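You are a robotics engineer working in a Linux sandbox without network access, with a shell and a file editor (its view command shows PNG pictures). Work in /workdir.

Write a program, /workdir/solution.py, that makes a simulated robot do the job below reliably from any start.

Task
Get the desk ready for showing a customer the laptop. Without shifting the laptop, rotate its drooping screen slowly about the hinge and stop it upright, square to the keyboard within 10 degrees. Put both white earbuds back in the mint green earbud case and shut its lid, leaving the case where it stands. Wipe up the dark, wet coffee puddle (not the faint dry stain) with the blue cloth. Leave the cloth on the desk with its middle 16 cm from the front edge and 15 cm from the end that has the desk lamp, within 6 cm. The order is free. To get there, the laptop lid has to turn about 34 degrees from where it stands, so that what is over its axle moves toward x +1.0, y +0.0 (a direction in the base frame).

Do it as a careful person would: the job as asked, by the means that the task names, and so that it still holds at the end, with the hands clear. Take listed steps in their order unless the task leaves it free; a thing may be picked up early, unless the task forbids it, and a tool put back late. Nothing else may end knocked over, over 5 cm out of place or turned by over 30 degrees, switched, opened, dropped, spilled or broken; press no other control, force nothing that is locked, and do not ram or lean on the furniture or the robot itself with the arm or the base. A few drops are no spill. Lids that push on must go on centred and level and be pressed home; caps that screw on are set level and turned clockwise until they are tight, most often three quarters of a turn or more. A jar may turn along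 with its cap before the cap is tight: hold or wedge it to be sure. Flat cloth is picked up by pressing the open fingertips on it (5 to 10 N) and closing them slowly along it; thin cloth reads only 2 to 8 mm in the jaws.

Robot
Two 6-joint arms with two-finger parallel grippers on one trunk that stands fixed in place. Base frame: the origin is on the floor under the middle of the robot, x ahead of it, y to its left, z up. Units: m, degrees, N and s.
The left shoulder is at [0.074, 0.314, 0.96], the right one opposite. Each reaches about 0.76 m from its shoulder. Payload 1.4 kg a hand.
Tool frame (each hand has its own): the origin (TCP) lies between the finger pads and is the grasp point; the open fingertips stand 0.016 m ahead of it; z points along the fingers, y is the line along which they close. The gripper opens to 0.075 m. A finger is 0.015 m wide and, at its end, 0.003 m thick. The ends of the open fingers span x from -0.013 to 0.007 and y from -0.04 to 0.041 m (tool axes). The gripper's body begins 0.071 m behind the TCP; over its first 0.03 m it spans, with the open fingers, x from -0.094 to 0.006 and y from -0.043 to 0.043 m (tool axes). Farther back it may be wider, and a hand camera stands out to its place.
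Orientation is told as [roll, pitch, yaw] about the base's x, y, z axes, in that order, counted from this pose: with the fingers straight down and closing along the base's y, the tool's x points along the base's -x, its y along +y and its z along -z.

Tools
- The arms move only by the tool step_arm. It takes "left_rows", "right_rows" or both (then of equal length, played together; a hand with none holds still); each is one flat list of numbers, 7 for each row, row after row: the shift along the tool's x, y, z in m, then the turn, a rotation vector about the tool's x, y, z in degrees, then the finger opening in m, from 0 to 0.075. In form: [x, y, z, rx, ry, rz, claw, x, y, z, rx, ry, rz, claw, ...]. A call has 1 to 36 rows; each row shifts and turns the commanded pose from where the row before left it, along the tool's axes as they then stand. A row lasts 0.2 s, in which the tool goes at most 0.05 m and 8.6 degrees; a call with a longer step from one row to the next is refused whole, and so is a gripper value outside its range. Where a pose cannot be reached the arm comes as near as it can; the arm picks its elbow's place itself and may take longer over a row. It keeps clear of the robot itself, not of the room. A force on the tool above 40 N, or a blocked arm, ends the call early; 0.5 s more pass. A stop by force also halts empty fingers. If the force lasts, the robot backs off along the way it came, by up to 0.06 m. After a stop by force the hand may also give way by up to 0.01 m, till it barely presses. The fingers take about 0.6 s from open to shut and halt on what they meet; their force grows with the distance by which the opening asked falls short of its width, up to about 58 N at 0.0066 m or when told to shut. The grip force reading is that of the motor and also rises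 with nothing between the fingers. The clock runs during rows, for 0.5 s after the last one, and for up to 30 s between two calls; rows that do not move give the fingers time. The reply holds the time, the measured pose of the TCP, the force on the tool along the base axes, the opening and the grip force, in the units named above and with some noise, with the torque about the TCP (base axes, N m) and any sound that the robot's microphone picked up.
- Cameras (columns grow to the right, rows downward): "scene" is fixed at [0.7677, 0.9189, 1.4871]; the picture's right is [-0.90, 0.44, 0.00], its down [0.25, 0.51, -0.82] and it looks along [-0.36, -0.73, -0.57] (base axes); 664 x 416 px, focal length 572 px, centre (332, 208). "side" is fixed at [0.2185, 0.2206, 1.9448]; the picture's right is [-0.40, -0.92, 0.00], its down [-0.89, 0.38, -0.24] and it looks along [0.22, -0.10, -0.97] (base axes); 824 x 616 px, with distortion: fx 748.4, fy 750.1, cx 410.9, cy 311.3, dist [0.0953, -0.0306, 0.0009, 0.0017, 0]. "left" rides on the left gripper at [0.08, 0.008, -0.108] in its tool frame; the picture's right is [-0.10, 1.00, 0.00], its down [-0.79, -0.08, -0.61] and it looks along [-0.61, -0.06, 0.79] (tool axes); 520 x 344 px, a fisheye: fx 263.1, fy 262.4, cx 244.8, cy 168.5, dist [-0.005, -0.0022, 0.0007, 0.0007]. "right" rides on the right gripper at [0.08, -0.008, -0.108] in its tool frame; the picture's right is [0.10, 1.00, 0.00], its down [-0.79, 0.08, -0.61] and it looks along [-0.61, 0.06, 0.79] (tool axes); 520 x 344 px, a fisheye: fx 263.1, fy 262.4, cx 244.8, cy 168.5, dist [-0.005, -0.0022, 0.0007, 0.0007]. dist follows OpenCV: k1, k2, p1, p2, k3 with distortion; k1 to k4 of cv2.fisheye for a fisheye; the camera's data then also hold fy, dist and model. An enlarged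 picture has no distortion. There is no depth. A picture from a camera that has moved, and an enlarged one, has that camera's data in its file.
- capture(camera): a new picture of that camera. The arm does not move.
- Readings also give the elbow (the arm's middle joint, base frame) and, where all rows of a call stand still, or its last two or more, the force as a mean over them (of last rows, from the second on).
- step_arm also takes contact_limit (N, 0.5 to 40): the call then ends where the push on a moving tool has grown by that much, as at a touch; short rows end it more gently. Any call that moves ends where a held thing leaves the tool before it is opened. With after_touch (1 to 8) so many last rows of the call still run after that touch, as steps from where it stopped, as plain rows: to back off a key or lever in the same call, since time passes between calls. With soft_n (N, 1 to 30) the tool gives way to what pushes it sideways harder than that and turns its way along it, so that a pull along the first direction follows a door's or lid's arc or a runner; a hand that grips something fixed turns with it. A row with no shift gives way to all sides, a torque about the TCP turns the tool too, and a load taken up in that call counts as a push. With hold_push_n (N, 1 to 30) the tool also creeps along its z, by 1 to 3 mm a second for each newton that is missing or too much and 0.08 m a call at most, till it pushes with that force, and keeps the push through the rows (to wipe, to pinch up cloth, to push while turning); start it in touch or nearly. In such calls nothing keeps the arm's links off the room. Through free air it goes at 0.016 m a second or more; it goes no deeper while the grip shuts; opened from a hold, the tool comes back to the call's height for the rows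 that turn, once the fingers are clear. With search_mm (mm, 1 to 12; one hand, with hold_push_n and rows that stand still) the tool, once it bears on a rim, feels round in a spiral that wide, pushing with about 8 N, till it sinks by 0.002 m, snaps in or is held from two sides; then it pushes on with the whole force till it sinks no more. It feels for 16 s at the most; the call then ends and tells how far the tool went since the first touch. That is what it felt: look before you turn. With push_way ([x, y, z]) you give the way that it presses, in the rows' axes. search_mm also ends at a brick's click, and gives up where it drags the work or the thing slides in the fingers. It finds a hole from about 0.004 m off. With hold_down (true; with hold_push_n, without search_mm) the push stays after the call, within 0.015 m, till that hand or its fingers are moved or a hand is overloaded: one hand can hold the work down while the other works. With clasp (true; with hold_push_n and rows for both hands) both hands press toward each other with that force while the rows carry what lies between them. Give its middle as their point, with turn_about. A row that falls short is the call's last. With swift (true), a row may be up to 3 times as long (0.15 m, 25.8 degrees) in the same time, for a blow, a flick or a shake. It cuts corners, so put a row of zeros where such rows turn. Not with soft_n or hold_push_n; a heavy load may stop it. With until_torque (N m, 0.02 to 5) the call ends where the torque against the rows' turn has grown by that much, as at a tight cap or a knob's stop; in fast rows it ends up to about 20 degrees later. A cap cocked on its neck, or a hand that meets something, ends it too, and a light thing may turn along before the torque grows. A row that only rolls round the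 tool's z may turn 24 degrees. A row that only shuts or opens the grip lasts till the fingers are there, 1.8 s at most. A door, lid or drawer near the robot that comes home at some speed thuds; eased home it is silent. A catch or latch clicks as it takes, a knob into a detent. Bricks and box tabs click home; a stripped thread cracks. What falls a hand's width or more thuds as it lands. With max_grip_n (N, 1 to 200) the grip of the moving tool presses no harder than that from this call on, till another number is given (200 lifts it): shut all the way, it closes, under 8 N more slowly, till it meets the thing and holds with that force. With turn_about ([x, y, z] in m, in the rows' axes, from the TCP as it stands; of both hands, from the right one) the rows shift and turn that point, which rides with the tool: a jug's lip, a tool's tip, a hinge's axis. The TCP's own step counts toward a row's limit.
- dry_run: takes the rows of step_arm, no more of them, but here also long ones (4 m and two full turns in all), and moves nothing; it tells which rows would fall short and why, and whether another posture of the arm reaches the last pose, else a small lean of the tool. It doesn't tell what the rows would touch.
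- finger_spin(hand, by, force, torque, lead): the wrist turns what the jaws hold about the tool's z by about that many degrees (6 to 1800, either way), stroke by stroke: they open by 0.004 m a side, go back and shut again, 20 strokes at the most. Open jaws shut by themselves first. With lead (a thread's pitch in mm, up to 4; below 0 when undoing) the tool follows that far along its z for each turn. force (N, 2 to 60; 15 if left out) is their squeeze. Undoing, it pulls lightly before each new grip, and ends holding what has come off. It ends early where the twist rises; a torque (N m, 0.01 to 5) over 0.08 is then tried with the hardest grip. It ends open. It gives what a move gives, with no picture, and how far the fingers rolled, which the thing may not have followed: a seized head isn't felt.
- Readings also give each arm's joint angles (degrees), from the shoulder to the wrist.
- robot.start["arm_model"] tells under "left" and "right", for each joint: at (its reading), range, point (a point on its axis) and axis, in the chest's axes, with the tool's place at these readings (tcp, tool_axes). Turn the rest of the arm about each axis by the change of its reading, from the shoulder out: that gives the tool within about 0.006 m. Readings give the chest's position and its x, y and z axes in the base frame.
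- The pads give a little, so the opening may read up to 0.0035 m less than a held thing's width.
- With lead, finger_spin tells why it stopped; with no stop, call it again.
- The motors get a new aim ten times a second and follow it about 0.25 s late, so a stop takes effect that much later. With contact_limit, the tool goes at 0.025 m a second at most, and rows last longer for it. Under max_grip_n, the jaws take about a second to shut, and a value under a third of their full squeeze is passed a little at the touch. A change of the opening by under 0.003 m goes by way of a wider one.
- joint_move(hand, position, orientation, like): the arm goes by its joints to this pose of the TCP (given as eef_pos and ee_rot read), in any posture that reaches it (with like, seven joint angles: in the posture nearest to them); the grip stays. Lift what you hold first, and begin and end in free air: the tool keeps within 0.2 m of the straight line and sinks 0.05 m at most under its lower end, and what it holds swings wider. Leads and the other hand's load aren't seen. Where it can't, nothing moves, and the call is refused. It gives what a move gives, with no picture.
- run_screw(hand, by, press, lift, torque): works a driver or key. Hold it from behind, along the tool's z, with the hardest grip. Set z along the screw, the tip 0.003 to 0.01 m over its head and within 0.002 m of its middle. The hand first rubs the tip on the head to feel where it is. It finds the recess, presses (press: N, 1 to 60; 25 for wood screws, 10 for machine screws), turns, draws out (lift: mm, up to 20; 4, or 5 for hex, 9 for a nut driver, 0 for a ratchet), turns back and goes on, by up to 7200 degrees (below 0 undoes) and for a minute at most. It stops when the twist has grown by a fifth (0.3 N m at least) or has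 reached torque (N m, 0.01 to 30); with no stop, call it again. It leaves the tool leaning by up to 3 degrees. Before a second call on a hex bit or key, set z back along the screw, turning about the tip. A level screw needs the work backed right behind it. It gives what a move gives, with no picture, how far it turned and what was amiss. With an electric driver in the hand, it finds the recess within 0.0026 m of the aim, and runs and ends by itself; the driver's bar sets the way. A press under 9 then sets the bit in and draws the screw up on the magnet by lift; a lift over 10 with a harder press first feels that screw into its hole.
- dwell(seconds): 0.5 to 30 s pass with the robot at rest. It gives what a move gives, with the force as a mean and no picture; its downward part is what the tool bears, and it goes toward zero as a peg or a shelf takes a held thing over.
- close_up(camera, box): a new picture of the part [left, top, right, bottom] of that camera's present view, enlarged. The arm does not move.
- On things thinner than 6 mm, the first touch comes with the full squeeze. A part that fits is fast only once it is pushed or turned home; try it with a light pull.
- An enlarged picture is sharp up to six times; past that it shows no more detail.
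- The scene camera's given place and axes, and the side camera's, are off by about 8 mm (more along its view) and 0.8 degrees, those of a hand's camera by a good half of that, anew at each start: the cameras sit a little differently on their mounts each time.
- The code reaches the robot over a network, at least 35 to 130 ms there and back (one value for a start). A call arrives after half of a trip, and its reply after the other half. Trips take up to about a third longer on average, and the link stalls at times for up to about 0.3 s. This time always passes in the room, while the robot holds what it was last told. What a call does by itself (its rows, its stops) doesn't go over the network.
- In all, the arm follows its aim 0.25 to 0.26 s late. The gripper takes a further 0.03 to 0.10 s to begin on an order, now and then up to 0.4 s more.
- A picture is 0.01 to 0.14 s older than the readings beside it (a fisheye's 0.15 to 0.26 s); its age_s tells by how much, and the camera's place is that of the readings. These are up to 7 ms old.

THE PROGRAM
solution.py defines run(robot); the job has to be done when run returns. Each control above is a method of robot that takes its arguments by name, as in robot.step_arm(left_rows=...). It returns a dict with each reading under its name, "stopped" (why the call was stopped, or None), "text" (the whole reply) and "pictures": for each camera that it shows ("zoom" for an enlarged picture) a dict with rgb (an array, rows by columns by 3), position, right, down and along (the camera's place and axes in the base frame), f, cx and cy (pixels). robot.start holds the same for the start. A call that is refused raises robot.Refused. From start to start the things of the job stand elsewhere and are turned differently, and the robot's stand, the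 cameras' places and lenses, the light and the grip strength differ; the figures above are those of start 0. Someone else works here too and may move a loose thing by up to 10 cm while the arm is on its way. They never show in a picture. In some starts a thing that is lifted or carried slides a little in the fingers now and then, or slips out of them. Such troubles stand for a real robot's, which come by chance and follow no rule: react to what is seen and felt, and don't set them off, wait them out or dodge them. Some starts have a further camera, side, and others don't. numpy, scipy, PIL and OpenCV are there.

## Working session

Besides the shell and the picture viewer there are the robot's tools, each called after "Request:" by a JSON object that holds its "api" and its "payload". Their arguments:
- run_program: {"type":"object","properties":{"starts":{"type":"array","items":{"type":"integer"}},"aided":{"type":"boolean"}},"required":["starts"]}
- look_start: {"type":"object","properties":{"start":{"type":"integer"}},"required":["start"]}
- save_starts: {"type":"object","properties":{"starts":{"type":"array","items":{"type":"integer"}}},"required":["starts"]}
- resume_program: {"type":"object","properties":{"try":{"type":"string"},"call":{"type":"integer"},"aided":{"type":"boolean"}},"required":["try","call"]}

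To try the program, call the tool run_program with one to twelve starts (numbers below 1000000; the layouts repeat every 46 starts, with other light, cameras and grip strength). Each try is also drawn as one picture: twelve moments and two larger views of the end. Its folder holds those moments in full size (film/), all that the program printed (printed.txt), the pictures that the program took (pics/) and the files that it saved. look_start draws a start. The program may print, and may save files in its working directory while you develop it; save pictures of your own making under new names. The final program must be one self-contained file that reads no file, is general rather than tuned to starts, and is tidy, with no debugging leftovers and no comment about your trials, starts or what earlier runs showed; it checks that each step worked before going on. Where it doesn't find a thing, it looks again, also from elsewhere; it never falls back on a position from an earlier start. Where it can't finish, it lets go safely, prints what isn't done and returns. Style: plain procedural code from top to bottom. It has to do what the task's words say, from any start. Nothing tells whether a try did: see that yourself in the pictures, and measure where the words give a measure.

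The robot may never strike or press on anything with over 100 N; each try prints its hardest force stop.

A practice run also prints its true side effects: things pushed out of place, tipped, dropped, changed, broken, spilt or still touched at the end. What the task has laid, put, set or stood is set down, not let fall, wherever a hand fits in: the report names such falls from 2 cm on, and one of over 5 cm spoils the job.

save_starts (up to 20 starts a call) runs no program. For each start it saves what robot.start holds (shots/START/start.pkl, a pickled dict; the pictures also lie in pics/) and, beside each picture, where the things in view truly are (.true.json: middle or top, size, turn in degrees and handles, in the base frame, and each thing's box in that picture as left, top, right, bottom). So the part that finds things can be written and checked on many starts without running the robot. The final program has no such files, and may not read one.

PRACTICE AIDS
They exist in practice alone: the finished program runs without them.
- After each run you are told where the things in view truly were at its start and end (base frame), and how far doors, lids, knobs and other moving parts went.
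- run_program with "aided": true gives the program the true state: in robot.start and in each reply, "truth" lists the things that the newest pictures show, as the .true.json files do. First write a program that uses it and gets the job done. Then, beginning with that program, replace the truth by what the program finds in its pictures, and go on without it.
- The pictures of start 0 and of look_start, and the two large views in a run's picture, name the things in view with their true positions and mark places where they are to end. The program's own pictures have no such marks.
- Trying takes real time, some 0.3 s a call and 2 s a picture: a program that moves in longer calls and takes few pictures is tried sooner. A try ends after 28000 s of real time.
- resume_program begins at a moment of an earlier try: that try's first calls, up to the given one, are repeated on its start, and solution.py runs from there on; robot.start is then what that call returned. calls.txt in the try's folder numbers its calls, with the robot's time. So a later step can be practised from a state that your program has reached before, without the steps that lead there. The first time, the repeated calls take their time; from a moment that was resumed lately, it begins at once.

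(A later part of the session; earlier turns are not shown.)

Request:
{"api": "run_program", "payload": {"starts": [4601,4604,4613,4614,4619,4622,4623,4624,4626,4628,4630,4631]}}

```text
start 4601: the program ran to its end; ended at 377 s after 166 calls; force stops 0; side effects: none; picture: runs/030_start4601/film.png
truly, at the start (base frame, m): laptop lid middle [0.505, 0.4, 0.844], turned to 55.9 degrees (shut 0.0, open 115.0); white earbud middle [0.416, -0.085, 0.755], turned 65.0 degrees; mint earbud case top [0.365, -0.008, 0.752], turned -72.0 degrees; white earbud middle [0.559, 0.069, 0.755], turned -100.0 degrees; mint earbud case lid middle [0.407, 0.006, 0.785], turned to 110.5 degrees (shut 0.0, open 125.0); folded blue wiping cloth middle [0.69, -0.035, 0.753], its own corners [[0.603, 0.029, 0.751], [0.603, 0.022, 0.753], [0.607, 0.024, 0.754], [0.611, 0.027, 0.756]], 27% lying open; desk front corner top [0.45, -0.1, 0.75], turned -90.0 degrees; laptop control key middle [0.452, 0.512, 0.765], slid to -0.0 (shut 0.0, open 0.001); laptop shift key middle [0.469, 0.504, 0.765], slid to -0.0 (shut 0.0, open 0.001); laptop caps key middle [0.487, 0.508, 0.765], slid to -0.0 (shut 0.0, open 0.001); laptop tab key middle [0.504, 0.511, 0.765], slid to -0.0 (shut 0.0, open 0.001); kitchen scale tare button middle [0.633, -0.299, 0.769], slid to -0.0 (shut 0.0, open 0.002); laptop space key middle [0.452, 0.412, 0.765], slid to -0.0 (shut 0.0, open 0.001); laptop v key middle [0.469, 0.429, 0.765], slid to -0.0 (shut 0.0, open 0.001); laptop w key middle [0.504, 0.475, 0.765], slid to -0.0 (shut 0.0, open 0.001); laptop f key middle [0.487, 0.438, 0.765], slid to -0.0 (shut 0.0, open 0.001)
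truly, at the end (base frame, m): laptop lid middle [0.562, 0.4, 0.859], turned to 93.1 degrees (shut 0.0, open 115.0); white earbud middle [0.355, -0.006, 0.758], turned 117.0 degrees; mint earbud case top [0.361, -0.008, 0.752], turned -69.0 degrees; white earbud middle [0.363, -0.018, 0.758], turned -64.0 degrees; mint earbud case lid middle [0.359, -0.009, 0.773], turned to -0.0 degrees (shut 0.0, open 125.0); folded blue wiping cloth middle [0.464, -0.221, 0.767], its own corners [[0.397, -0.213, 0.751], [0.399, -0.193, 0.751], [0.404, -0.182, 0.751], [0.407, -0.176, 0.752]], 11% lying open; desk front corner top [0.45, -0.1, 0.75], turned -90.0 degrees; laptop control key middle [0.452, 0.512, 0.765], slid to -0.0 (shut 0.0, open 0.001); laptop fn key middle [0.452, 0.495, 0.765], slid to -0.0 (shut 0.0, open 0.001); laptop sys key middle [0.452, 0.478, 0.765], slid to -0.0 (shut 0.0, open 0.001); laptop alt key middle [0.452, 0.462, 0.765], slid to -0.0 (shut 0.0, open 0.001); laptop shift key middle [0.469, 0.504, 0.765], slid to -0.0 (shut 0.0, open 0.001); laptop z key middle [0.469, 0.478, 0.765], slid to -0.0 (shut 0.0, open 0.001); laptop x key middle [0.47, 0.462, 0.765], slid to -0.0 (shut 0.0, open 0.001); laptop space key middle [0.452, 0.412, 0.765], slid to -0.0 (shut 0.0, open 0.001); laptop c key middle [0.47, 0.446, 0.765], slid to -0.0 (shut 0.0, open 0.001)
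truly, parts that move: laptop lid turns from 0 (shut) to 115 (open) degrees: 55.9 at the start, 55.9 to 93.1 on the way, 93.1 at the end; mint earbud case lid turns from 0 (shut) to 125 (open) degrees: 110.5 at the start, -0 to 110.6 on the way, -0 at the end; laptop control key slides from 0 (shut) to 1 (open) mm: -0 at the start, -0 to -0 on the way, -0 at the end; laptop shift key slides from 0 (shut) to 1 (open) mm: -0 at the start, -0 to -0 on the way, -0 at the end; laptop caps key slides from 0 (shut) to 1 (open) mm: -0 at the start, -0 to -0 on the way, -0 at the end; laptop tab key slides from 0 (shut) to 1 (open) mm: -0 at the start, -0 to -0 on the way, -0 at the end; kitchen scale tare button slides from 0 (shut) to 2 (open) mm: -0 at the start, -0 to -0 on the way, -0 at the end; laptop space key slides from 0 (shut) to 1 (open) mm: -0 at the start, -0 to -0 on the way, -0 at the end

start 4604: the program ran to its end; ended at 397 s after 176 calls; force stops 0; side effects: none; picture: runs/030_start4604/film.png
truly, at the start (base frame, m): laptop lid middle [0.505, 0.4, 0.844], turned to 55.9 degrees (shut 0.0, open 115.0); white earbud middle [0.393, 0.014, 0.755], turned -166.0 degrees; mint earbud case top [0.359, -0.062, 0.752], turned 134.0 degrees; white earbud middle [0.543, 0.102, 0.755], turned 22.0 degrees; mint earbud case lid middle [0.327, -0.093, 0.785], turned to 110.5 degrees (shut 0.0, open 125.0); folded blue wiping cloth middle [0.69, -0.035, 0.753], its own corners [[0.603, 0.029, 0.751], [0.603, 0.022, 0.753], [0.607, 0.024, 0.754], [0.611, 0.027, 0.756]], 27% lying open; desk front corner top [0.45, -0.1, 0.75], turned -90.0 degrees; laptop control key middle [0.452, 0.512, 0.765], slid to -0.0 (shut 0.0, open 0.001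); laptop fn key middle [0.452, 0.495, 0.765], slid to -0.0 (shut 0.0, open 0.001); laptop sys key middle [0.452, 0.478, 0.765], slid to -0.0 (shut 0.0, open 0.001); laptop shift key middle [0.469, 0.504, 0.765], slid to -0.0 (shut 0.0, open 0.001); laptop z key middle [0.469, 0.478, 0.765], slid to -0.0 (shut 0.0, open 0.001); laptop caps key middle [0.487, 0.508, 0.765], slid to -0.0 (shut 0.0, open 0.001); laptop a key middle [0.487, 0.486, 0.765], slid to -0.0 (shut 0.0, open 0.001); laptop s key middle [0.487, 0.47, 0.765], slid to -0.0 (shut 0.0, open 0.001); laptop tab key middle [0.504, 0.511, 0.765], slid to -0.0 (shut 0.0, open 0.001)
truly, at the end (base frame, m): laptop lid middle [0.557, 0.4, 0.859], turned to 90.1 degrees (shut 0.0, open 115.0); white earbud middle [0.355, -0.059, 0.758], turned 139.0 degrees; mint earbud case top [0.361, -0.06, 0.752], turned 135.0 degrees; white earbud middle [0.365, -0.066, 0.758], turned -48.0 degrees; mint earbud case lid middle [0.362, -0.059, 0.773], turned to -0.0 degrees (shut 0.0, open 125.0); folded blue wiping cloth middle [0.455, -0.233, 0.765], its own corners [[0.388, -0.227, 0.751], [0.393, -0.207, 0.752], [0.396, -0.205, 0.751], [0.399, -0.199, 0.751]], 13% lying open; desk front corner top [0.45, -0.1, 0.75], turned -90.0 degrees; laptop control key middle [0.452, 0.512, 0.765], slid to -0.0 (shut 0.0, open 0.001); laptop fn key middle [0.452, 0.495, 0.765], slid to -0.0 (shut 0.0, open 0.001); laptop sys key middle [0.452, 0.478, 0.765], slid to -0.0 (shut 0.0, open 0.001); laptop alt key middle [0.452, 0.462, 0.765], slid to -0.0 (shut 0.0, open 0.001); laptop shift key middle [0.469, 0.504, 0.765], slid to -0.0 (shut 0.0, open 0.001); laptop z key middle [0.469, 0.478, 0.765], slid to -0.0 (shut 0.0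, open 0.001); laptop x key middle [0.47, 0.462, 0.765], slid to -0.0 (shut 0.0, open 0.001); laptop space key middle [0.452, 0.412, 0.765], slid to -0.0 (shut 0.0, open 0.001); laptop c key middle [0.47, 0.446, 0.765], slid to -0.0 (shut 0.0, open 0.001)
truly, parts that move: laptop lid turns from 0 (shut) to 115 (open) degrees: 55.9 at the start, 55.9 to 90.1 on the way, 90.1 at the end; mint earbud case lid turns from 0 (shut) to 125 (open) degrees: 110.5 at the start, -0 to 110.5 on the way, -0 at the end; laptop control key slides from 0 (shut) to 1 (open) mm: -0 at the start, -0 to -0 on the way, -0 at the end; laptop fn key slides from 0 (shut) to 1 (open) mm: -0 at the start, -0 to -0 on the way, -0 at the end; laptop sys key slides from 0 (shut) to 1 (open) mm: -0 at the start, -0 to -0 on the way, -0 at the end; laptop shift key slides from 0 (shut) to 1 (open) mm: -0 at the start, -0 to -0 on the way, -0 at the end; laptop z key slides from 0 (shut) to 1 (open) mm: -0 at the start, -0 to -0 on the way, -0 at the end; laptop caps key slides from 0 (shut) to 1 (open) mm: -0 at the start, -0 to -0 on the way, -0 at the end

start 4613: the program ran to its end; ended at 372 s after 163 calls; force stops 0; side effects: none; picture: runs/030_start4613/film.png
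truly, at the start (base frame, m): laptop lid middle [0.505, 0.4, 0.844], turned to 55.9 degrees (shut 0.0, open 115.0); white earbud middle [0.491, -0.058, 0.755], turned -9.0 degrees; mint earbud case top [0.346, -0.04, 0.752], turned -49.0 degrees; white earbud middle [0.548, 0.118, 0.755], turned 94.0 degrees; mint earbud case lid middle [0.38, -0.011, 0.785], turned to 110.5 degrees (shut 0.0, open 125.0); folded blue wiping cloth middle [0.69, -0.035, 0.753], its own corners [[0.603, 0.029, 0.751], [0.603, 0.022, 0.753], [0.607, 0.024, 0.754], [0.611, 0.027, 0.756]], 27% lying open; desk front corner top [0.45, -0.1, 0.75], turned -90.0 degrees; laptop control key middle [0.452, 0.512, 0.765], slid to -0.0 (shut 0.0, open 0.001); laptop fn key middle [0.452, 0.495, 0.765], slid to -0.0 (shut 0.0, open 0.001); laptop sys key middle [0.452, 0.478, 0.765], slid to -0.0 (shut 0.0, open 0.001); laptop shift key middle [0.469, 0.504, 0.765], slid to -0.0 (shut 0.0, open 0.001); laptop alt key middle [0.452, 0.462, 0.765], slid to -0.0 (shut 0.0, open 0.001); laptop z key middle [0.469, 0.478, 0.765], slid to -0.0 (shut 0.0, open 0.001); laptop caps key middle [0.487, 0.508, 0.765], slid to -0.0 (shut 0.0, open 0.001); laptop x key middle [0.469, 0.462, 0.765], slid to -0.0 (shut 0.0, open 0.001); laptop a key middle [0.487, 0.486, 0.765], slid to -0.0 (shut 0.0, open 0.001)
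truly, at the end (base frame, m): laptop lid middle [0.556, 0.4, 0.859], turned to 89.7 degrees (shut 0.0, open 115.0); white earbud middle [0.34, -0.035, 0.758], turned -56.0 degrees; mint earbud case top [0.346, -0.042, 0.752], turned -52.0 degrees; white earbud middle [0.351, -0.049, 0.758], turned 122.0 degrees; mint earbud case lid middle [0.345, -0.043, 0.773], turned to -0.0 degrees (shut 0.0, open 125.0); folded blue wiping cloth middle [0.47, -0.222, 0.765], its own corners [[0.407, -0.222, 0.751], [0.41, -0.208, 0.751], [0.413, -0.192, 0.751], [0.415, -0.185, 0.751]], 13% lying open; desk front corner top [0.45, -0.1, 0.75], turned -90.0 degrees; laptop control key middle [0.452, 0.512, 0.765], slid to -0.0 (shut 0.0, open 0.001); laptop fn key middle [0.452, 0.495, 0.765], slid to -0.0 (shut 0.0, open 0.001); laptop sys key middle [0.452, 0.478, 0.765], slid to -0.0 (shut 0.0, open 0.001); laptop alt key middle [0.452, 0.462, 0.765], slid to -0.0 (shut 0.0, open 0.001); laptop shift key middle [0.469, 0.504, 0.765], slid to -0.0 (shut 0.0, open 0.001); laptop z key middle [0.47, 0.478, 0.765], slid to -0.0 (shut 0.0, open 0.001); laptop x key middle [0.47, 0.462, 0.765], slid to -0.0 (shut 0.0, open 0.001); laptop space key middle [0.452, 0.412, 0.765], slid to -0.0 (shut 0.0, open 0.001); laptop c key middle [0.47, 0.446, 0.765], slid to -0.0 (shut 0.0, open 0.001)
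truly, parts that move: laptop lid turns from 0 (shut) to 115 (open) degrees: 55.9 at the start, 55.9 to 89.7 on the way, 89.7 at the end; mint earbud case lid turns from 0 (shut) to 125 (open) degrees: 110.5 at the start, -0 to 110.6 on the way, -0 at the end; laptop control key slides from 0 (shut) to 1 (open) mm: -0 at the start, -0 to -0 on the way, -0 at the end; laptop fn key slides from 0 (shut) to 1 (open) mm: -0 at the start, -0 to -0 on the way, -0 at the end; laptop sys key slides from 0 (shut) to 1 (open) mm: -0 at the start, -0 to -0 on the way, -0 at the end; laptop shift key slides from 0 (shut) to 1 (open) mm: -0 at the start, -0 to -0 on the way, -0 at the end; laptop alt key slides from 0 (shut) to 1 (open) mm: -0 at the start, -0 to -0 on the way, -0 at the end; laptop z key slides from 0 (shut) to 1 (open) mm: -0 at the start, -0 to -0 on the way, -0 at the end

start 4614: the program ran to its end; ended at 379 s after 172 calls; force stops 0; side effects: none; picture: runs/030_start4614/film.png
truly, at the start (base frame, m): laptop lid middle [0.505, 0.4, 0.844], turned to 55.9 degrees (shut 0.0, open 115.0); white earbud middle [0.443, 0.042, 0.755], turned 35.0 degrees; mint earbud case top [0.437, -0.124, 0.752], turned -135.0 degrees; white earbud middle [0.51, 0.136, 0.755], turned -41.0 degrees; mint earbud case lid middle [0.469, -0.156, 0.785], turned to 110.5 degrees (shut 0.0, open 125.0); folded blue wiping cloth middle [0.69, -0.035, 0.753], its own corners [[0.603, 0.029, 0.751], [0.603, 0.022, 0.753], [0.607, 0.024, 0.754], [0.611, 0.027, 0.756]], 27% lying open; desk front corner top [0.45, -0.1, 0.75], turned -90.0 degrees; laptop control key middle [0.452, 0.512, 0.765], slid to -0.0 (shut 0.0, open 0.001); laptop fn key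 middle [0.452, 0.495, 0.765], slid to -0.0 (shut 0.0, open 0.001); laptop sys key middle [0.452, 0.478, 0.765], slid to -0.0 (shut 0.0, open 0.001); laptop shift key middle [0.469, 0.504, 0.765], slid to -0.0 (shut 0.0, open 0.001); laptop alt key middle [0.452, 0.462, 0.765], slid to -0.0 (shut 0.0, open 0.001); mint earbud case middle [0.434, -0.121, 0.757], turned -135.0 degrees; laptop z key middle [0.469, 0.478, 0.765], slid to -0.0 (shut 0.0, open 0.001); laptop caps key middle [0.487, 0.508, 0.765], slid to -0.0 (shut 0.0, open 0.001); laptop x key middle [0.469, 0.462, 0.765], slid to -0.0 (shut 0.0, open 0.001)
truly, at the end (base frame, m): laptop lid middle [0.56, 0.4, 0.859], turned to 91.9 degrees (shut 0.0, open 115.0); white earbud middle [0.444, -0.12, 0.758], turned 43.0 degrees; mint earbud case top [0.435, -0.122, 0.752], turned -134.0 degrees; mint earbud case lid middle [0.434, -0.121, 0.773], turned to -0.0 degrees (shut 0.0, open 125.0); folded blue wiping cloth middle [0.454, -0.206, 0.764], its own corners [[0.406, -0.19, 0.761], [0.404, -0.18, 0.762], [0.404, -0.171, 0.764], [0.407, -0.165, 0.767]], 13% lying open; desk front corner top [0.45, -0.1, 0.75], turned -90.0 degrees; laptop control key middle [0.452, 0.512, 0.765], slid to -0.0 (shut 0.0, open 0.001); laptop fn key middle [0.452, 0.495, 0.765], slid to -0.0 (shut 0.0, open 0.001); laptop sys key middle [0.452, 0.478, 0.765], slid to -0.0 (shut 0.0, open 0.001); laptop alt key middle [0.452, 0.462, 0.765], slid to -0.0 (shut 0.0, open 0.001); laptop shift key middle [0.469, 0.504, 0.765], slid to -0.0 (shut 0.0, open 0.001); laptop z key middle [0.469, 0.478, 0.765], slid to -0.0 (shut 0.0, open 0.001); laptop x key middle [0.47, 0.462, 0.765], slid to -0.0 (shut 0.0, open 0.001);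 laptop space key middle [0.452, 0.412, 0.765], slid to -0.0 (shut 0.0, open 0.001); laptop c key middle [0.47, 0.446, 0.765], slid to -0.0 (shut 0.0, open 0.001); laptop caps key middle [0.487, 0.508, 0.765], slid to -0.0 (shut 0.0, open 0.001)
truly, parts that move: laptop lid turns from 0 (shut) to 115 (open) degrees: 55.9 at the start, 55.9 to 91.9 on the way, 91.9 at the end; mint earbud case lid turns from 0 (shut) to 125 (open) degrees: 110.5 at the start, -0 to 110.7 on the way, -0 at the end; laptop control key slides from 0 (shut) to 1 (open) mm: -0 at the start, -0 to -0 on the way, -0 at the end; laptop fn key slides from 0 (shut) to 1 (open) mm: -0 at the start, -0 to -0 on the way, -0 at the end; laptop sys key slides from 0 (shut) to 1 (open) mm: -0 at the start, -0 to -0 on the way, -0 at the end; laptop shift key slides from 0 (shut) to 1 (open) mm: -0 at the start, -0 to -0 on the way, -0 at the end; laptop alt key slides from 0 (shut) to 1 (open) mm: -0 at the start, -0 to -0 on the way, -0 at the end; laptop z key slides from 0 (shut) to 1 (open) mm: -0 at the start, -0 to -0 on the way, -0 at the end

start 4619: the program ran to its end; ended at 385 s after 165 calls; force stops 0; side effects: none; picture: runs/030_start4619/film.png
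truly, at the start (base frame, m): laptop lid middle [0.505, 0.4, 0.844], turned to 55.9 degrees (shut 0.0, open 115.0); white earbud middle [0.479, -0.031, 0.755], turned 60.0 degrees; mint earbud case top [0.342, -0.018, 0.752], turned 35.0 degrees; white earbud middle [0.533, 0.042, 0.755], turned -130.0 degrees; mint earbud case lid middle [0.316, 0.018, 0.785], turned to 110.5 degrees (shut 0.0, open 125.0); folded blue wiping cloth middle [0.69, -0.035, 0.753], its own corners [[0.603, 0.029, 0.751], [0.603, 0.022, 0.753], [0.607, 0.024, 0.754], [0.611, 0.027, 0.756]], 27% lying open; desk front corner top [0.45, -0.1, 0.75], turned -90.0 degrees; laptop control key middle [0.452, 0.512, 0.765], slid to -0.0 (shut 0.0, open 0.001); laptop fn key middle [0.452, 0.495, 0.765], slid to -0.0 (shut 0.0, open 0.001); laptop sys key middle [0.452, 0.478, 0.765], slid to -0.0 (shut 0.0, open 0.001); laptop shift key middle [0.469, 0.504, 0.765], slid to -0.0 (shut 0.0, open 0.001); laptop z key middle [0.469, 0.478, 0.765], slid to -0.0 (shut 0.0, open 0.001); laptop caps key middle [0.487, 0.508, 0.765], slid to -0.0 (shut 0.0, open 0.001); laptop a key middle [0.487, 0.486, 0.765], slid to -0.0 (shut 0.0, open 0.001); laptop s key middle [0.487, 0.47, 0.765], slid to -0.0 (shut 0.0, open 0.001); laptop tab key middle [0.504, 0.511, 0.765], slid to -0.0 (shut 0.0, open 0.001)
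truly, at the end (base frame, m): laptop lid middle [0.558, 0.4, 0.859], turned to 90.9 degrees (shut 0.0, open 115.0); white earbud middle [0.35, -0.018, 0.758], turned -7.0 degrees; mint earbud case top [0.34, -0.017, 0.752], turned 33.0 degrees; white earbud middle [0.334, -0.019, 0.758], turned 167.0 degrees; mint earbud case lid middle [0.341, -0.018, 0.772], turned to -0.0 degrees (shut 0.0, open 125.0); folded blue wiping cloth middle [0.462, -0.222, 0.766], its own corners [[0.392, -0.253, 0.751], [0.417, -0.261, 0.752], [0.399, -0.182, 0.751], [0.407, -0.153, 0.751]], 15% lying open; desk front corner top [0.45, -0.1, 0.75], turned -90.0 degrees; laptop control key middle [0.452, 0.512, 0.765], slid to -0.0 (shut 0.0, open 0.001); laptop fn key middle [0.452, 0.495, 0.765], slid to -0.0 (shut 0.0, open 0.001); laptop sys key middle [0.452, 0.478, 0.765], slid to -0.0 (shut 0.0, open 0.001); laptop alt key middle [0.452, 0.462, 0.765], slid to -0.0 (shut 0.0, open 0.001); laptop shift key middle [0.469, 0.504, 0.765], slid to -0.0 (shut 0.0, open 0.001); laptop z key middle [0.469, 0.478, 0.765], slid to -0.0 (shut 0.0, open 0.001); laptop x key middle [0.47, 0.462, 0.765], slid to -0.0 (shut 0.0, open 0.001); laptop space key middle [0.452, 0.412, 0.765], slid to -0.0 (shut 0.0, open 0.001); laptop c key middle [0.47, 0.446, 0.765], slid to -0.0 (shut 0.0, open 0.001)
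truly, parts that move: laptop lid turns from 0 (shut) to 115 (open) degrees: 55.9 at the start, 55.9 to 90.9 on the way, 90.9 at the end; mint earbud case lid turns from 0 (shut) to 125 (open) degrees: 110.5 at the start, -0 to 111.1 on the way, -0 at the end; laptop control key slides from 0 (shut) to 1 (open) mm: -0 at the start, -0 to -0 on the way, -0 at the end; laptop fn key slides from 0 (shut) to 1 (open) mm: -0 at the start, -0 to -0 on the way, -0 at the end; laptop sys key slides from 0 (shut) to 1 (open) mm: -0 at the start, -0 to -0 on the way, -0 at the end; laptop shift key slides from 0 (shut) to 1 (open) mm: -0 at the start, -0 to -0 on the way, -0 at the end; laptop z key slides from 0 (shut) to 1 (open) mm: -0 at the start, -0 to -0 on the way, -0 at the end; laptop caps key slides from 0 (shut) to 1 (open) mm: -0 at the start, -0 to -0 on the way, -0 at the end

start 4622: the program ran to its end; ended at 343 s after 154 calls; force stops 0; side effects: none; picture: runs/030_start4622/film.png
truly, at the start (base frame, m): laptop lid middle [0.505, 0.4, 0.844], turned to 55.9 degrees (shut 0.0, open 115.0); white earbud middle [0.428, 0.047, 0.755], turned -161.0 degrees; mint earbud case top [0.388, -0.027, 0.752], turned -91.0 degrees; white earbud middle [0.561, 0.146, 0.755], turned -130.0 degrees; mint earbud case lid middle [0.433, -0.028, 0.785], turned to 110.5 degrees (shut 0.0, open 125.0); folded blue wiping cloth middle [0.69, -0.035, 0.753], its own corners [[0.603, 0.029, 0.751], [0.603, 0.022, 0.753], [0.607, 0.024, 0.754], [0.611, 0.027, 0.756]], 27% lying open; desk front corner top [0.45, -0.1, 0.75], turned -90.0 degrees; laptop control key middle [0.452, 0.512, 0.765], slid to -0.0 (shut 0.0, open 0.001); laptop fn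 key middle [0.452, 0.495, 0.765], slid to -0.0 (shut 0.0, open 0.001); laptop sys key middle [0.452, 0.478, 0.765], slid to -0.0 (shut 0.0, open 0.001); laptop shift key middle [0.469, 0.504, 0.765], slid to -0.0 (shut 0.0, open 0.001); laptop z key middle [0.469, 0.478, 0.765], slid to -0.0 (shut 0.0, open 0.001); laptop caps key middle [0.487, 0.508, 0.765], slid to -0.0 (shut 0.0, open 0.001); laptop a key middle [0.487, 0.486, 0.765], slid to -0.0 (shut 0.0, open 0.001); laptop c key middle [0.469, 0.446, 0.765], slid to -0.0 (shut 0.0, open 0.001); kitchen scale tare button middle [0.633, -0.299, 0.769], slid to -0.0 (shut 0.0, open 0.002)
truly, at the end (base frame, m): laptop lid middle [0.558, 0.4, 0.859], turned to 90.8 degrees (shut 0.0, open 115.0); white earbud middle [0.394, -0.034, 0.758], turned 130.0 degrees; mint earbud case top [0.388, -0.027, 0.752], turned -88.0 degrees; white earbud middle [0.382, -0.029, 0.758], turned -39.0 degrees; mint earbud case lid middle [0.387, -0.027, 0.773], turned to -0.0 degrees (shut 0.0, open 125.0); folded blue wiping cloth middle [0.475, -0.203, 0.764], its own corners [[0.446, -0.218, 0.752], [0.443, -0.216, 0.751], [0.426, -0.19, 0.751], [0.432, -0.141, 0.751]], 13% lying open; desk front corner top [0.45, -0.1, 0.75], turned -90.0 degrees; laptop control key middle [0.452, 0.512, 0.765], slid to -0.0 (shut 0.0, open 0.001); laptop fn key middle [0.452, 0.495, 0.765], slid to -0.0 (shut 0.0, open 0.001); laptop sys key middle [0.452, 0.478, 0.765], slid to -0.0 (shut 0.0, open 0.001); laptop alt key middle [0.452, 0.462, 0.765], slid to -0.0 (shut 0.0, open 0.001); laptop shift key middle [0.469, 0.504, 0.765], slid to -0.0 (shut 0.0, open 0.001); laptop z key middle [0.47, 0.478, 0.765], slid to -0.0 (shut 0.0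, open 0.001); laptop x key middle [0.47, 0.462, 0.765], slid to -0.0 (shut 0.0, open 0.001); laptop space key middle [0.452, 0.412, 0.765], slid to -0.0 (shut 0.0, open 0.001); laptop caps key middle [0.487, 0.508, 0.765], slid to -0.0 (shut 0.0, open 0.001)
truly, parts that move: laptop lid turns from 0 (shut) to 115 (open) degrees: 55.9 at the start, 55.9 to 90.8 on the way, 90.8 at the end; mint earbud case lid turns from 0 (shut) to 125 (open) degrees: 110.5 at the start, 0 to 111.2 on the way, -0 at the end; laptop control key slides from 0 (shut) to 1 (open) mm: -0 at the start, -0 to -0 on the way, -0 at the end; laptop fn key slides from 0 (shut) to 1 (open) mm: -0 at the start, -0 to -0 on the way, -0 at the end; laptop sys key slides from 0 (shut) to 1 (open) mm: -0 at the start, -0 to -0 on the way, -0 at the end; laptop shift key slides from 0 (shut) to 1 (open) mm: -0 at the start, -0 to -0 on the way, -0 at the end; laptop z key slides from 0 (shut) to 1 (open) mm: -0 at the start, -0 to -0 on the way, -0 at the end; laptop caps key slides from 0 (shut) to 1 (open) mm: -0 at the start, -0 to -0 on the way, -0 at the end

start 4623: the program ran to its end; ended at 339 s after 160 calls; force stops 0; side effects: none; picture: runs/030_start4623/film.png
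truly, at the start (base frame, m): laptop lid middle [0.505, 0.4, 0.844], turned to 55.9 degrees (shut 0.0, open 115.0); white earbud middle [0.473, 0.082, 0.755], turned 82.0 degrees; mint earbud case top [0.506, -0.07, 0.752], turned -69.0 degrees; white earbud middle [0.569, 0.125, 0.755], turned 150.0 degrees; mint earbud case lid middle [0.548, -0.054, 0.785], turned to 110.5 degrees (shut 0.0, open 125.0); folded blue wiping cloth middle [0.69, -0.035, 0.753], its own corners [[0.603, 0.029, 0.751], [0.603, 0.022, 0.753], [0.607, 0.024, 0.754], [0.611, 0.027, 0.756]], 27% lying open; desk front corner top [0.45, -0.1, 0.75], turned -90.0 degrees; laptop control key middle [0.452, 0.512, 0.765], slid to -0.0 (shut 0.0, open 0.001); laptop fn key middle [0.452, 0.495, 0.765], slid to -0.0 (shut 0.0, open 0.001); laptop sys key middle [0.452, 0.478, 0.765], slid to -0.0 (shut 0.0, open 0.001); laptop shift key middle [0.469, 0.504, 0.765], slid to -0.0 (shut 0.0, open 0.001); laptop alt key middle [0.452, 0.462, 0.765], slid to -0.0 (shut 0.0, open 0.001); laptop z key middle [0.469, 0.478, 0.765], slid to -0.0 (shut 0.0, open 0.001); laptop caps key middle [0.487, 0.508, 0.765], slid to -0.0 (shut 0.0, open 0.001); laptop x key middle [0.469, 0.462, 0.765], slid to -0.0 (shut 0.0, open 0.001); laptop a key middle [0.487, 0.486, 0.765], slid to -0.0 (shut 0.0, open 0.001)
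truly, at the end (base frame, m): laptop lid middle [0.556, 0.4, 0.859], turned to 89.5 degrees (shut 0.0, open 115.0); white earbud middle [0.489, -0.07, 0.758], turned 105.0 degrees; mint earbud case top [0.494, -0.075, 0.752], turned -72.0 degrees; white earbud middle [0.499, -0.081, 0.758], turned 126.0 degrees; mint earbud case lid middle [0.493, -0.076, 0.773], turned to -0.0 degrees (shut 0.0, open 125.0); folded blue wiping cloth middle [0.46, -0.218, 0.762], its own corners [[0.41, -0.203, 0.751], [0.413, -0.182, 0.752], [0.414, -0.18, 0.751], [0.422, -0.175, 0.751]], 18% lying open; desk front corner top [0.45, -0.1, 0.75], turned -90.0 degrees; laptop control key middle [0.452, 0.512, 0.765], slid to -0.0 (shut 0.0, open 0.001); laptop fn key middle [0.452, 0.495, 0.765], slid to -0.0 (shut 0.0, open 0.001); laptop sys key middle [0.452, 0.478, 0.765], slid to -0.0 (shut 0.0, open 0.001); laptop alt key middle [0.452, 0.462, 0.765], slid to -0.0 (shut 0.0, open 0.001); laptop shift key middle [0.469, 0.504, 0.765], slid to -0.0 (shut 0.0, open 0.001); laptop z key middle [0.469, 0.478, 0.765], slid to -0.0 (shut 0.0, open 0.001); laptop x key middle [0.47, 0.462, 0.765], slid to -0.0 (shut 0.0, open 0.001); laptop space key middle [0.452, 0.412, 0.765], slid to -0.0 (shut 0.0, open 0.001); laptop c key middle [0.47, 0.446, 0.765], slid to -0.0 (shut 0.0, open 0.001)
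truly, parts that move: laptop lid turns from 0 (shut) to 115 (open) degrees: 55.9 at the start, 55.9 to 89.5 on the way, 89.5 at the end; mint earbud case lid turns from 0 (shut) to 125 (open) degrees: 110.5 at the start, -0 to 111.7 on the way, -0 at the end; laptop control key slides from 0 (shut) to 1 (open) mm: -0 at the start, -0 to -0 on the way, -0 at the end; laptop fn key slides from 0 (shut) to 1 (open) mm: -0 at the start, -0 to -0 on the way, -0 at the end; laptop sys key slides from 0 (shut) to 1 (open) mm: -0 at the start, -0 to -0 on the way, -0 at the end; laptop shift key slides from 0 (shut) to 1 (open) mm: -0 at the start, -0 to -0 on the way, -0 at the end; laptop alt key slides from 0 (shut) to 1 (open) mm: -0 at the start, -0 to -0 on the way, -0 at the end; laptop z key slides from 0 (shut) to 1 (open) mm: -0 at the start, -0 to -0 on the way, -0 at the end

start 4624: the program ran to its end; ended at 358 s after 163 calls; force stops 0; side effects: none; picture: runs/030_start4624/film.png
truly, at the start (base frame, m): laptop lid middle [0.455, 0.4, 0.844], turned to 55.9 degrees (shut 0.0, open 115.0); white earbud middle [0.326, -0.014, 0.755], turned 178.0 degrees; mint earbud case top [0.449, -0.095, 0.752], turned 81.0 degrees; white earbud middle [0.446, 0.092, 0.755], turned -85.0 degrees; mint earbud case lid middle [0.405, -0.088, 0.785], turned to 110.5 degrees (shut 0.0, open 125.0); folded blue wiping cloth middle [0.64, -0.035, 0.753], its own corners [[0.553, 0.029, 0.751], [0.553, 0.022, 0.753], [0.557, 0.024, 0.754], [0.561, 0.027, 0.756]], 27% lying open; desk front corner top [0.4, -0.1, 0.75], turned -90.0 degrees; laptop control key middle [0.402, 0.512, 0.765], slid to -0.0 (shut 0.0, open 0.001); laptop fn key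 middle [0.402, 0.495, 0.765], slid to -0.0 (shut 0.0, open 0.001); laptop shift key middle [0.419, 0.504, 0.765], slid to -0.0 (shut 0.0, open 0.001); laptop caps key middle [0.437, 0.508, 0.765], slid to -0.0 (shut 0.0, open 0.001); laptop a key middle [0.437, 0.486, 0.765], slid to -0.0 (shut 0.0, open 0.001); laptop tab key middle [0.454, 0.511, 0.765], slid to -0.0 (shut 0.0, open 0.001); laptop q key middle [0.454, 0.491, 0.765], slid to -0.0 (shut 0.0, open 0.001); laptop w key middle [0.454, 0.475, 0.765], slid to -0.0 (shut 0.0, open 0.001); kitchen scale tare button middle [0.583, -0.299, 0.769], slid to -0.0 (shut 0.0, open 0.002)
truly, at the end (base frame, m): laptop lid middle [0.511, 0.4, 0.859], turned to 93.0 degrees (shut 0.0, open 115.0); white earbud middle [0.458, -0.095, 0.758], turned 28.0 degrees; mint earbud case top [0.454, -0.095, 0.752], turned 81.0 degrees; white earbud middle [0.443, -0.1, 0.758], turned -154.0 degrees; mint earbud case lid middle [0.456, -0.095, 0.773], turned to -0.0 degrees (shut 0.0, open 125.0); folded blue wiping cloth middle [0.409, -0.233, 0.764], its own corners [[0.342, -0.25, 0.751], [0.353, -0.194, 0.751], [0.382, -0.138, 0.751], [0.391, -0.141, 0.754]], 18% lying open; desk front corner top [0.4, -0.1, 0.75], turned -90.0 degrees; laptop control key middle [0.402, 0.512, 0.765], slid to -0.0 (shut 0.0, open 0.001); laptop fn key middle [0.402, 0.495, 0.765], slid to -0.0 (shut 0.0, open 0.001); laptop sys key middle [0.402, 0.478, 0.765], slid to -0.0 (shut 0.0, open 0.001); laptop alt key middle [0.402, 0.462, 0.765], slid to -0.0 (shut 0.0, open 0.001); laptop shift key middle [0.419, 0.504, 0.765], slid to -0.0 (shut 0.0, open 0.001); laptop z key middle [0.419, 0.478, 0.765], slid to -0.0 (shut 0.0, open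 0.001); laptop x key middle [0.42, 0.462, 0.765], slid to -0.0 (shut 0.0, open 0.001); laptop space key middle [0.402, 0.412, 0.765], slid to -0.0 (shut 0.0, open 0.001); laptop caps key middle [0.437, 0.508, 0.765], slid to -0.0 (shut 0.0, open 0.001)
truly, parts that move: laptop lid turns from 0 (shut) to 115 (open) degrees: 55.9 at the start, 55.9 to 93 on the way, 93 at the end; mint earbud case lid turns from 0 (shut) to 125 (open) degrees: 110.5 at the start, -0 to 110.6 on the way, -0 at the end; laptop control key slides from 0 (shut) to 1 (open) mm: -0 at the start, -0 to -0 on the way, -0 at the end; laptop fn key slides from 0 (shut) to 1 (open) mm: -0 at the start, -0 to -0 on the way, -0 at the end; laptop shift key slides from 0 (shut) to 1 (open) mm: -0 at the start, -0 to -0 on the way, -0 at the end; laptop caps key slides from 0 (shut) to 1 (open) mm: -0 at the start, -0 to -0 on the way, -0 at the end; laptop a key slides from 0 (shut) to 1 (open) mm: -0 at the start, -0 to -0 on the way, -0 at the end; laptop tab key slides from 0 (shut) to 1 (open) mm: -0 at the start, -0 to -0 on the way, -0 at the end

start 4626: the program ran to its end; ended at 378 s after 166 calls; force stops 0; side effects: none; picture: runs/030_start4626/film.png
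truly, at the start (base frame, m): laptop lid middle [0.505, 0.4, 0.844], turned to 55.9 degrees (shut 0.0, open 115.0); white earbud middle [0.34, -0.087, 0.755], turned 39.0 degrees; mint earbud case top [0.441, -0.1, 0.752], turned 138.0 degrees; white earbud middle [0.567, 0.118, 0.755], turned -113.0 degrees; mint earbud case lid middle [0.411, -0.133, 0.785], turned to 110.5 degrees (shut 0.0, open 125.0); folded blue wiping cloth middle [0.69, -0.035, 0.753], its own corners [[0.603, 0.029, 0.751], [0.603, 0.022, 0.753], [0.607, 0.024, 0.754], [0.611, 0.027, 0.756]], 27% lying open; desk front corner top [0.45, -0.1, 0.75], turned -90.0 degrees; laptop control key middle [0.452, 0.512, 0.765], slid to -0.0 (shut 0.0, open 0.001); laptop fn key middle [0.452, 0.495, 0.765], slid to -0.0 (shut 0.0, open 0.001); laptop sys key middle [0.452, 0.478, 0.765], slid to -0.0 (shut 0.0, open 0.001); laptop shift key middle [0.469, 0.504, 0.765], slid to -0.0 (shut 0.0, open 0.001); laptop alt key middle [0.452, 0.462, 0.765], slid to -0.0 (shut 0.0, open 0.001); laptop z key middle [0.469, 0.478, 0.765], slid to -0.0 (shut 0.0, open 0.001); laptop caps key middle [0.487, 0.508, 0.765], slid to -0.0 (shut 0.0, open 0.001); laptop x key middle [0.469, 0.462, 0.765], slid to -0.0 (shut 0.0, open 0.001); laptop a key middle [0.487, 0.486, 0.765], slid to -0.0 (shut 0.0, open 0.001)
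truly, at the end (base frame, m): laptop lid middle [0.554, 0.4, 0.859], turned to 88.1 degrees (shut 0.0, open 115.0); white earbud middle [0.433, -0.098, 0.758], turned -8.0 degrees; mint earbud case top [0.439, -0.096, 0.752], turned 142.0 degrees; white earbud middle [0.447, -0.099, 0.758], turned -179.0 degrees; mint earbud case lid middle [0.44, -0.095, 0.773], turned to -0.0 degrees (shut 0.0, open 125.0); folded blue wiping cloth middle [0.465, -0.215, 0.766], its own corners [[0.413, -0.21, 0.751], [0.414, -0.199, 0.751], [0.42, -0.175, 0.752], [0.427, -0.163, 0.751]], 13% lying open; desk front corner top [0.45, -0.1, 0.75], turned -90.0 degrees; laptop control key middle [0.452, 0.512, 0.765], slid to -0.0 (shut 0.0, open 0.001); laptop fn key middle [0.452, 0.495, 0.765], slid to -0.0 (shut 0.0, open 0.001); laptop sys key middle [0.452, 0.478, 0.765], slid to -0.0 (shut 0.0, open 0.001); laptop alt key middle [0.452, 0.462, 0.765], slid to -0.0 (shut 0.0, open 0.001); laptop shift key middle [0.469, 0.504, 0.765], slid to -0.0 (shut 0.0, open 0.001); laptop z key middle [0.47, 0.478, 0.765], slid to -0.0 (shut 0.0, open 0.001); laptop x key middle [0.47, 0.462, 0.765], slid to -0.0 (shut 0.0, open 0.001); laptop space key middle [0.452, 0.412, 0.765], slid to -0.0 (shut 0.0, open 0.001); laptop c key middle [0.47, 0.446, 0.765], slid to -0.0 (shut 0.0, open 0.001)
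truly, parts that move: laptop lid turns from 0 (shut) to 115 (open) degrees: 55.9 at the start, 55.9 to 88.1 on the way, 88.1 at the end; mint earbud case lid turns from 0 (shut) to 125 (open) degrees: 110.5 at the start, -0 to 111.1 on the way, -0 at the end; laptop control key slides from 0 (shut) to 1 (open) mm: -0 at the start, -0 to -0 on the way, -0 at the end; laptop fn key slides from 0 (shut) to 1 (open) mm: -0 at the start, -0 to -0 on the way, -0 at the end; laptop sys key slides from 0 (shut) to 1 (open) mm: -0 at the start, -0 to -0 on the way, -0 at the end; laptop shift key slides from 0 (shut) to 1 (open) mm: -0 at the start, -0 to -0 on the way, -0 at the end; laptop alt key slides from 0 (shut) to 1 (open) mm: -0 at the start, -0 to -0 on the way, -0 at the end; laptop z key slides from 0 (shut) to 1 (open) mm: -0 at the start, -0 to -0 on the way, -0 at the end

start 4628: the program ran to its end; ended at 314 s after 145 calls; force stops 0; side effects: none; picture: runs/030_start4628/film.png
truly, at the start (base frame, m): laptop lid middle [0.455, 0.45, 0.844], turned to 55.9 degrees (shut 0.0, open 115.0); white earbud middle [0.348, 0.066, 0.755], turned 176.0 degrees; mint earbud case top [0.335, 0.012, 0.752], turned -87.0 degrees; white earbud middle [0.451, 0.102, 0.755], turned -135.0 degrees; mint earbud case lid middle [0.38, 0.014, 0.785], turned to 110.5 degrees (shut 0.0, open 125.0); folded blue wiping cloth middle [0.64, 0.015, 0.753], its own corners [[0.553, 0.079, 0.751], [0.553, 0.072, 0.753], [0.557, 0.074, 0.754], [0.561, 0.077, 0.756]], 27% lying open; desk front corner top [0.4, -0.05, 0.75], turned -90.0 degrees; laptop control key middle [0.402, 0.562, 0.765], slid to -0.0 (shut 0.0, open 0.001); laptop fn key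 middle [0.402, 0.545, 0.765], slid to -0.0 (shut 0.0, open 0.001); laptop sys key middle [0.402, 0.528, 0.765], slid to -0.0 (shut 0.0, open 0.001); laptop shift key middle [0.419, 0.554, 0.765], slid to -0.0 (shut 0.0, open 0.001); kitchen scale tare button middle [0.583, -0.249, 0.769], slid to -0.0 (shut 0.0, open 0.002); laptop z key middle [0.419, 0.528, 0.765], slid to -0.0 (shut 0.0, open 0.001); laptop caps key middle [0.437, 0.558, 0.765], slid to -0.0 (shut 0.0, open 0.001); laptop a key middle [0.437, 0.536, 0.765], slid to -0.0 (shut 0.0, open 0.001); laptop s key middle [0.437, 0.52, 0.765], slid to -0.0 (shut 0.0, open 0.001)
truly, at the end (base frame, m): laptop lid middle [0.511, 0.45, 0.859], turned to 92.6 degrees (shut 0.0, open 115.0); mint earbud case top [0.332, 0.012, 0.752], turned -86.0 degrees; mint earbud case lid middle [0.33, 0.012, 0.773], turned to -0.0 degrees (shut 0.0, open 125.0); folded blue wiping cloth middle [0.419, -0.167, 0.762], its own corners [[0.352, -0.103, 0.751], [0.35, -0.108, 0.754], [0.352, -0.108, 0.756], [0.357, -0.104, 0.755]], 17% lying open; desk front corner top [0.4, -0.05, 0.75], turned -90.0 degrees; laptop control key middle [0.402, 0.562, 0.765], slid to -0.0 (shut 0.0, open 0.001); laptop fn key middle [0.402, 0.545, 0.765], slid to -0.0 (shut 0.0, open 0.001); laptop sys key middle [0.402, 0.528, 0.765], slid to -0.0 (shut 0.0, open 0.001); laptop alt key middle [0.402, 0.512, 0.765], slid to -0.0 (shut 0.0, open 0.001); laptop shift key middle [0.419, 0.554, 0.765], slid to -0.0 (shut 0.0, open 0.001); laptop z key middle [0.42, 0.528, 0.765], slid to -0.0 (shut 0.0, open 0.001); laptop space key middle [0.402, 0.462, 0.765], slid to -0.0 (shut 0.0, open 0.001); laptop x key middle [0.42, 0.512, 0.765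], slid to -0.0 (shut 0.0, open 0.001); laptop c key middle [0.42, 0.496, 0.765], slid to -0.0 (shut 0.0, open 0.001); laptop v key middle [0.42, 0.479, 0.765], slid to -0.0 (shut 0.0, open 0.001); laptop caps key middle [0.437, 0.558, 0.765], slid to -0.0 (shut 0.0, open 0.001)
truly, parts that move: laptop lid turns from 0 (shut) to 115 (open) degrees: 55.9 at the start, 55.9 to 92.6 on the way, 92.6 at the end; mint earbud case lid turns from 0 (shut) to 125 (open) degrees: 110.5 at the start, -0 to 110.6 on the way, -0 at the end; laptop control key slides from 0 (shut) to 1 (open) mm: -0 at the start, -0 to -0 on the way, -0 at the end; laptop fn key slides from 0 (shut) to 1 (open) mm: -0 at the start, -0 to -0 on the way, -0 at the end; laptop sys key slides from 0 (shut) to 1 (open) mm: -0 at the start, -0 to -0 on the way, -0 at the end; laptop shift key slides from 0 (shut) to 1 (open) mm: -0 at the start, -0 to -0 on the way, -0 at the end; kitchen scale tare button slides from 0 (shut) to 2 (open) mm: -0 at the start, -0 to -0 on the way, -0 at the end; laptop z key slides from 0 (shut) to 1 (open) mm: -0 at the start, -0 to -0 on the way, -0 at the end

start 4630: the program ran to its end; ended at 376 s after 175 calls; force stops 0; side effects: none; picture: runs/030_start4630/film.png
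truly, at the start (base frame, m): laptop lid middle [0.505, 0.4, 0.844], turned to 55.9 degrees (shut 0.0, open 115.0); white earbud middle [0.393, -0.014, 0.755], turned -46.0 degrees; mint earbud case top [0.379, -0.093, 0.752], turned 73.0 degrees; white earbud middle [0.554, 0.112, 0.755], turned -49.0 degrees; mint earbud case lid middle [0.336, -0.08, 0.785], turned to 110.5 degrees (shut 0.0, open 125.0); folded blue wiping cloth middle [0.69, -0.035, 0.753], its own corners [[0.603, 0.029, 0.751], [0.603, 0.022, 0.753], [0.607, 0.024, 0.754], [0.611, 0.027, 0.756]], 27% lying open; desk front corner top [0.45, -0.1, 0.75], turned -90.0 degrees; laptop control key middle [0.452, 0.512, 0.765], slid to -0.0 (shut 0.0, open 0.001); laptop fn key middle [0.452, 0.495, 0.765], slid to -0.0 (shut 0.0, open 0.001); laptop sys key middle [0.452, 0.478, 0.765], slid to -0.0 (shut 0.0, open 0.001); laptop shift key middle [0.469, 0.504, 0.765], slid to -0.0 (shut 0.0, open 0.001); laptop z key middle [0.469, 0.478, 0.765], slid to -0.0 (shut 0.0, open 0.001); earbud case ring middle [0.419, -0.109, 0.752], turned to -0.0 degrees (shut 0.0, open 100.0); laptop caps key middle [0.487, 0.508, 0.765], slid to -0.0 (shut 0.0, open 0.001); laptop a key middle [0.487, 0.486, 0.765], slid to -0.0 (shut 0.0, open 0.001); mint earbud case middle [0.383, -0.094, 0.757], turned 73.0 degrees
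truly, at the end (base frame, m): laptop lid middle [0.561, 0.4, 0.859], turned to 92.8 degrees (shut 0.0, open 115.0); white earbud middle [0.389, -0.096, 0.758], turned -68.0 degrees; mint earbud case top [0.383, -0.089, 0.752], turned 76.0 degrees; white earbud middle [0.375, -0.079, 0.758], turned -53.0 degrees; mint earbud case lid middle [0.384, -0.09, 0.773], turned to -0.0 degrees (shut 0.0, open 125.0); folded blue wiping cloth middle [0.455, -0.217, 0.763], its own corners [[0.39, -0.183, 0.751], [0.407, -0.166, 0.756], [0.419, -0.158, 0.751], [0.406, -0.149, 0.755]], 16% lying open; desk front corner top [0.45, -0.1, 0.75], turned -90.0 degrees; laptop control key middle [0.452, 0.512, 0.765], slid to -0.0 (shut 0.0, open 0.001); laptop fn key middle [0.452, 0.495, 0.765], slid to -0.0 (shut 0.0, open 0.001); laptop sys key middle [0.452, 0.478, 0.765], slid to -0.0 (shut 0.0, open 0.001); laptop alt key middle [0.452, 0.462, 0.765], slid to -0.0 (shut 0.0, open 0.001); laptop shift key middle [0.469, 0.504, 0.765], slid to -0.0 (shut 0.0, open 0.001); laptop z key middle [0.469, 0.478, 0.765], slid to -0.0 (shut 0.0, open 0.001); laptop x key middle [0.47, 0.462, 0.765], slid to -0.0 (shut 0.0, open 0.001); laptop space key middle [0.452, 0.412, 0.765], slid to -0.0 (shut 0.0, open 0.001); laptop caps key middle [0.487, 0.508, 0.765], slid to -0.0 (shut 0.0, open 0.001)
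truly, parts that move: laptop lid turns from 0 (shut) to 115 (open) degrees: 55.9 at the start, 55.9 to 92.8 on the way, 92.8 at the end; mint earbud case lid turns from 0 (shut) to 125 (open) degrees: 110.5 at the start, -0 to 111 on the way, -0 at the end; laptop control key slides from 0 (shut) to 1 (open) mm: -0 at the start, -0 to -0 on the way, -0 at the end; laptop fn key slides from 0 (shut) to 1 (open) mm: -0 at the start, -0 to -0 on the way, -0 at the end; laptop sys key slides from 0 (shut) to 1 (open) mm: -0 at the start, -0 to -0 on the way, -0 at the end; laptop shift key slides from 0 (shut) to 1 (open) mm: -0 at the start, -0 to -0 on the way, -0 at the end; laptop z key slides from 0 (shut) to 1 (open) mm: -0 at the start, -0 to -0 on the way, -0 at the end; earbud case ring turns from 0 (shut) to 100 (open) degrees: -0 at the start, -0 to 1.5 on the way, -0 at the end

start 4631: the program ran to its end; ended at 340 s after 155 calls; force stops 0; side effects: none; picture: runs/030_start4631/film.png
truly, at the start (base frame, m): laptop lid middle [0.455, 0.4, 0.844], turned to 55.9 degrees (shut 0.0, open 115.0); white earbud middle [0.399, 0.046, 0.755], turned 129.0 degrees; mint earbud case top [0.293, 0.037, 0.752], turned 134.0 degrees; white earbud middle [0.431, 0.093, 0.755], turned 24.0 degrees; mint earbud case lid middle [0.261, 0.006, 0.785], turned to 110.5 degrees (shut 0.0, open 125.0); folded blue wiping cloth middle [0.64, -0.035, 0.753], its own corners [[0.553, 0.029, 0.751], [0.553, 0.022, 0.753], [0.557, 0.024, 0.754], [0.561, 0.027, 0.756]], 27% lying open; desk front corner top [0.4, -0.1, 0.75], turned -90.0 degrees; laptop control key middle [0.402, 0.512, 0.765], slid to -0.0 (shut 0.0, open 0.001); laptop fn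 key middle [0.402, 0.495, 0.765], slid to -0.0 (shut 0.0, open 0.001); laptop sys key middle [0.402, 0.478, 0.765], slid to -0.0 (shut 0.0, open 0.001); laptop shift key middle [0.419, 0.504, 0.765], slid to -0.0 (shut 0.0, open 0.001); kitchen scale tare button middle [0.583, -0.299, 0.769], slid to -0.0 (shut 0.0, open 0.002); laptop alt key middle [0.402, 0.462, 0.765], slid to -0.0 (shut 0.0, open 0.001); laptop caps key middle [0.437, 0.508, 0.765], slid to -0.0 (shut 0.0, open 0.001); laptop tab key middle [0.454, 0.511, 0.765], slid to -0.0 (shut 0.0, open 0.001); laptop backtick key middle [0.472, 0.516, 0.765], slid to -0.0 (shut 0.0, open 0.001)
truly, at the end (base frame, m): laptop lid middle [0.511, 0.4, 0.859], turned to 92.8 degrees (shut 0.0, open 115.0); mint earbud case top [0.297, 0.043, 0.752], turned 135.0 degrees; mint earbud case lid middle [0.298, 0.044, 0.773], turned to -0.0 degrees (shut 0.0, open 125.0); folded blue wiping cloth middle [0.431, -0.215, 0.766], its own corners [[0.359, -0.201, 0.753], [0.36, -0.208, 0.762], [0.357, -0.208, 0.763], [0.367, -0.187, 0.76]], 11% lying open; desk front corner top [0.4, -0.1, 0.75], turned -90.0 degrees; laptop control key middle [0.402, 0.512, 0.765], slid to -0.0 (shut 0.0, open 0.001); laptop fn key middle [0.402, 0.495, 0.765], slid to -0.0 (shut 0.0, open 0.001); laptop sys key middle [0.402, 0.478, 0.765], slid to -0.0 (shut 0.0, open 0.001); laptop alt key middle [0.402, 0.462, 0.765], slid to -0.0 (shut 0.0, open 0.001); laptop shift key middle [0.419, 0.504, 0.765], slid to -0.0 (shut 0.0, open 0.001); laptop z key middle [0.419, 0.478, 0.765], slid to -0.0 (shut 0.0, open 0.001); laptop x key middle [0.42, 0.462, 0.765], slid to -0.0 (shut 0.0, open 0.001); laptop caps key middle [0.437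, 0.508, 0.765], slid to -0.0 (shut 0.0, open 0.001); laptop space key middle [0.402, 0.412, 0.765], slid to -0.0 (shut 0.0, open 0.001); laptop c key middle [0.42, 0.446, 0.765], slid to -0.0 (shut 0.0, open 0.001); laptop a key middle [0.437, 0.486, 0.765], slid to -0.0 (shut 0.0, open 0.001)
truly, parts that move: laptop lid turns from 0 (shut) to 115 (open) degrees: 55.9 at the start, 55.9 to 92.8 on the way, 92.8 at the end; mint earbud case lid turns from 0 (shut) to 125 (open) degrees: 110.5 at the start, -0 to 110.6 on the way, -0 at the end; laptop control key slides from 0 (shut) to 1 (open) mm: -0 at the start, -0 to -0 on the way, -0 at the end; laptop fn key slides from 0 (shut) to 1 (open) mm: -0 at the start, -0 to -0 on the way, -0 at the end; laptop sys key slides from 0 (shut) to 1 (open) mm: -0 at the start, -0 to -0 on the way, -0 at the end; laptop shift key slides from 0 (shut) to 1 (open) mm: -0 at the start, -0 to -0 on the way, -0 at the end; kitchen scale tare button slides from 0 (shut) to 2 (open) mm: -0 at the start, -0 to -0 on the way, -0 at the end; laptop alt key slides from 0 (shut) to 1 (open) mm: -0 at the start, -0 to -0 on the way, -0 at the end
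```

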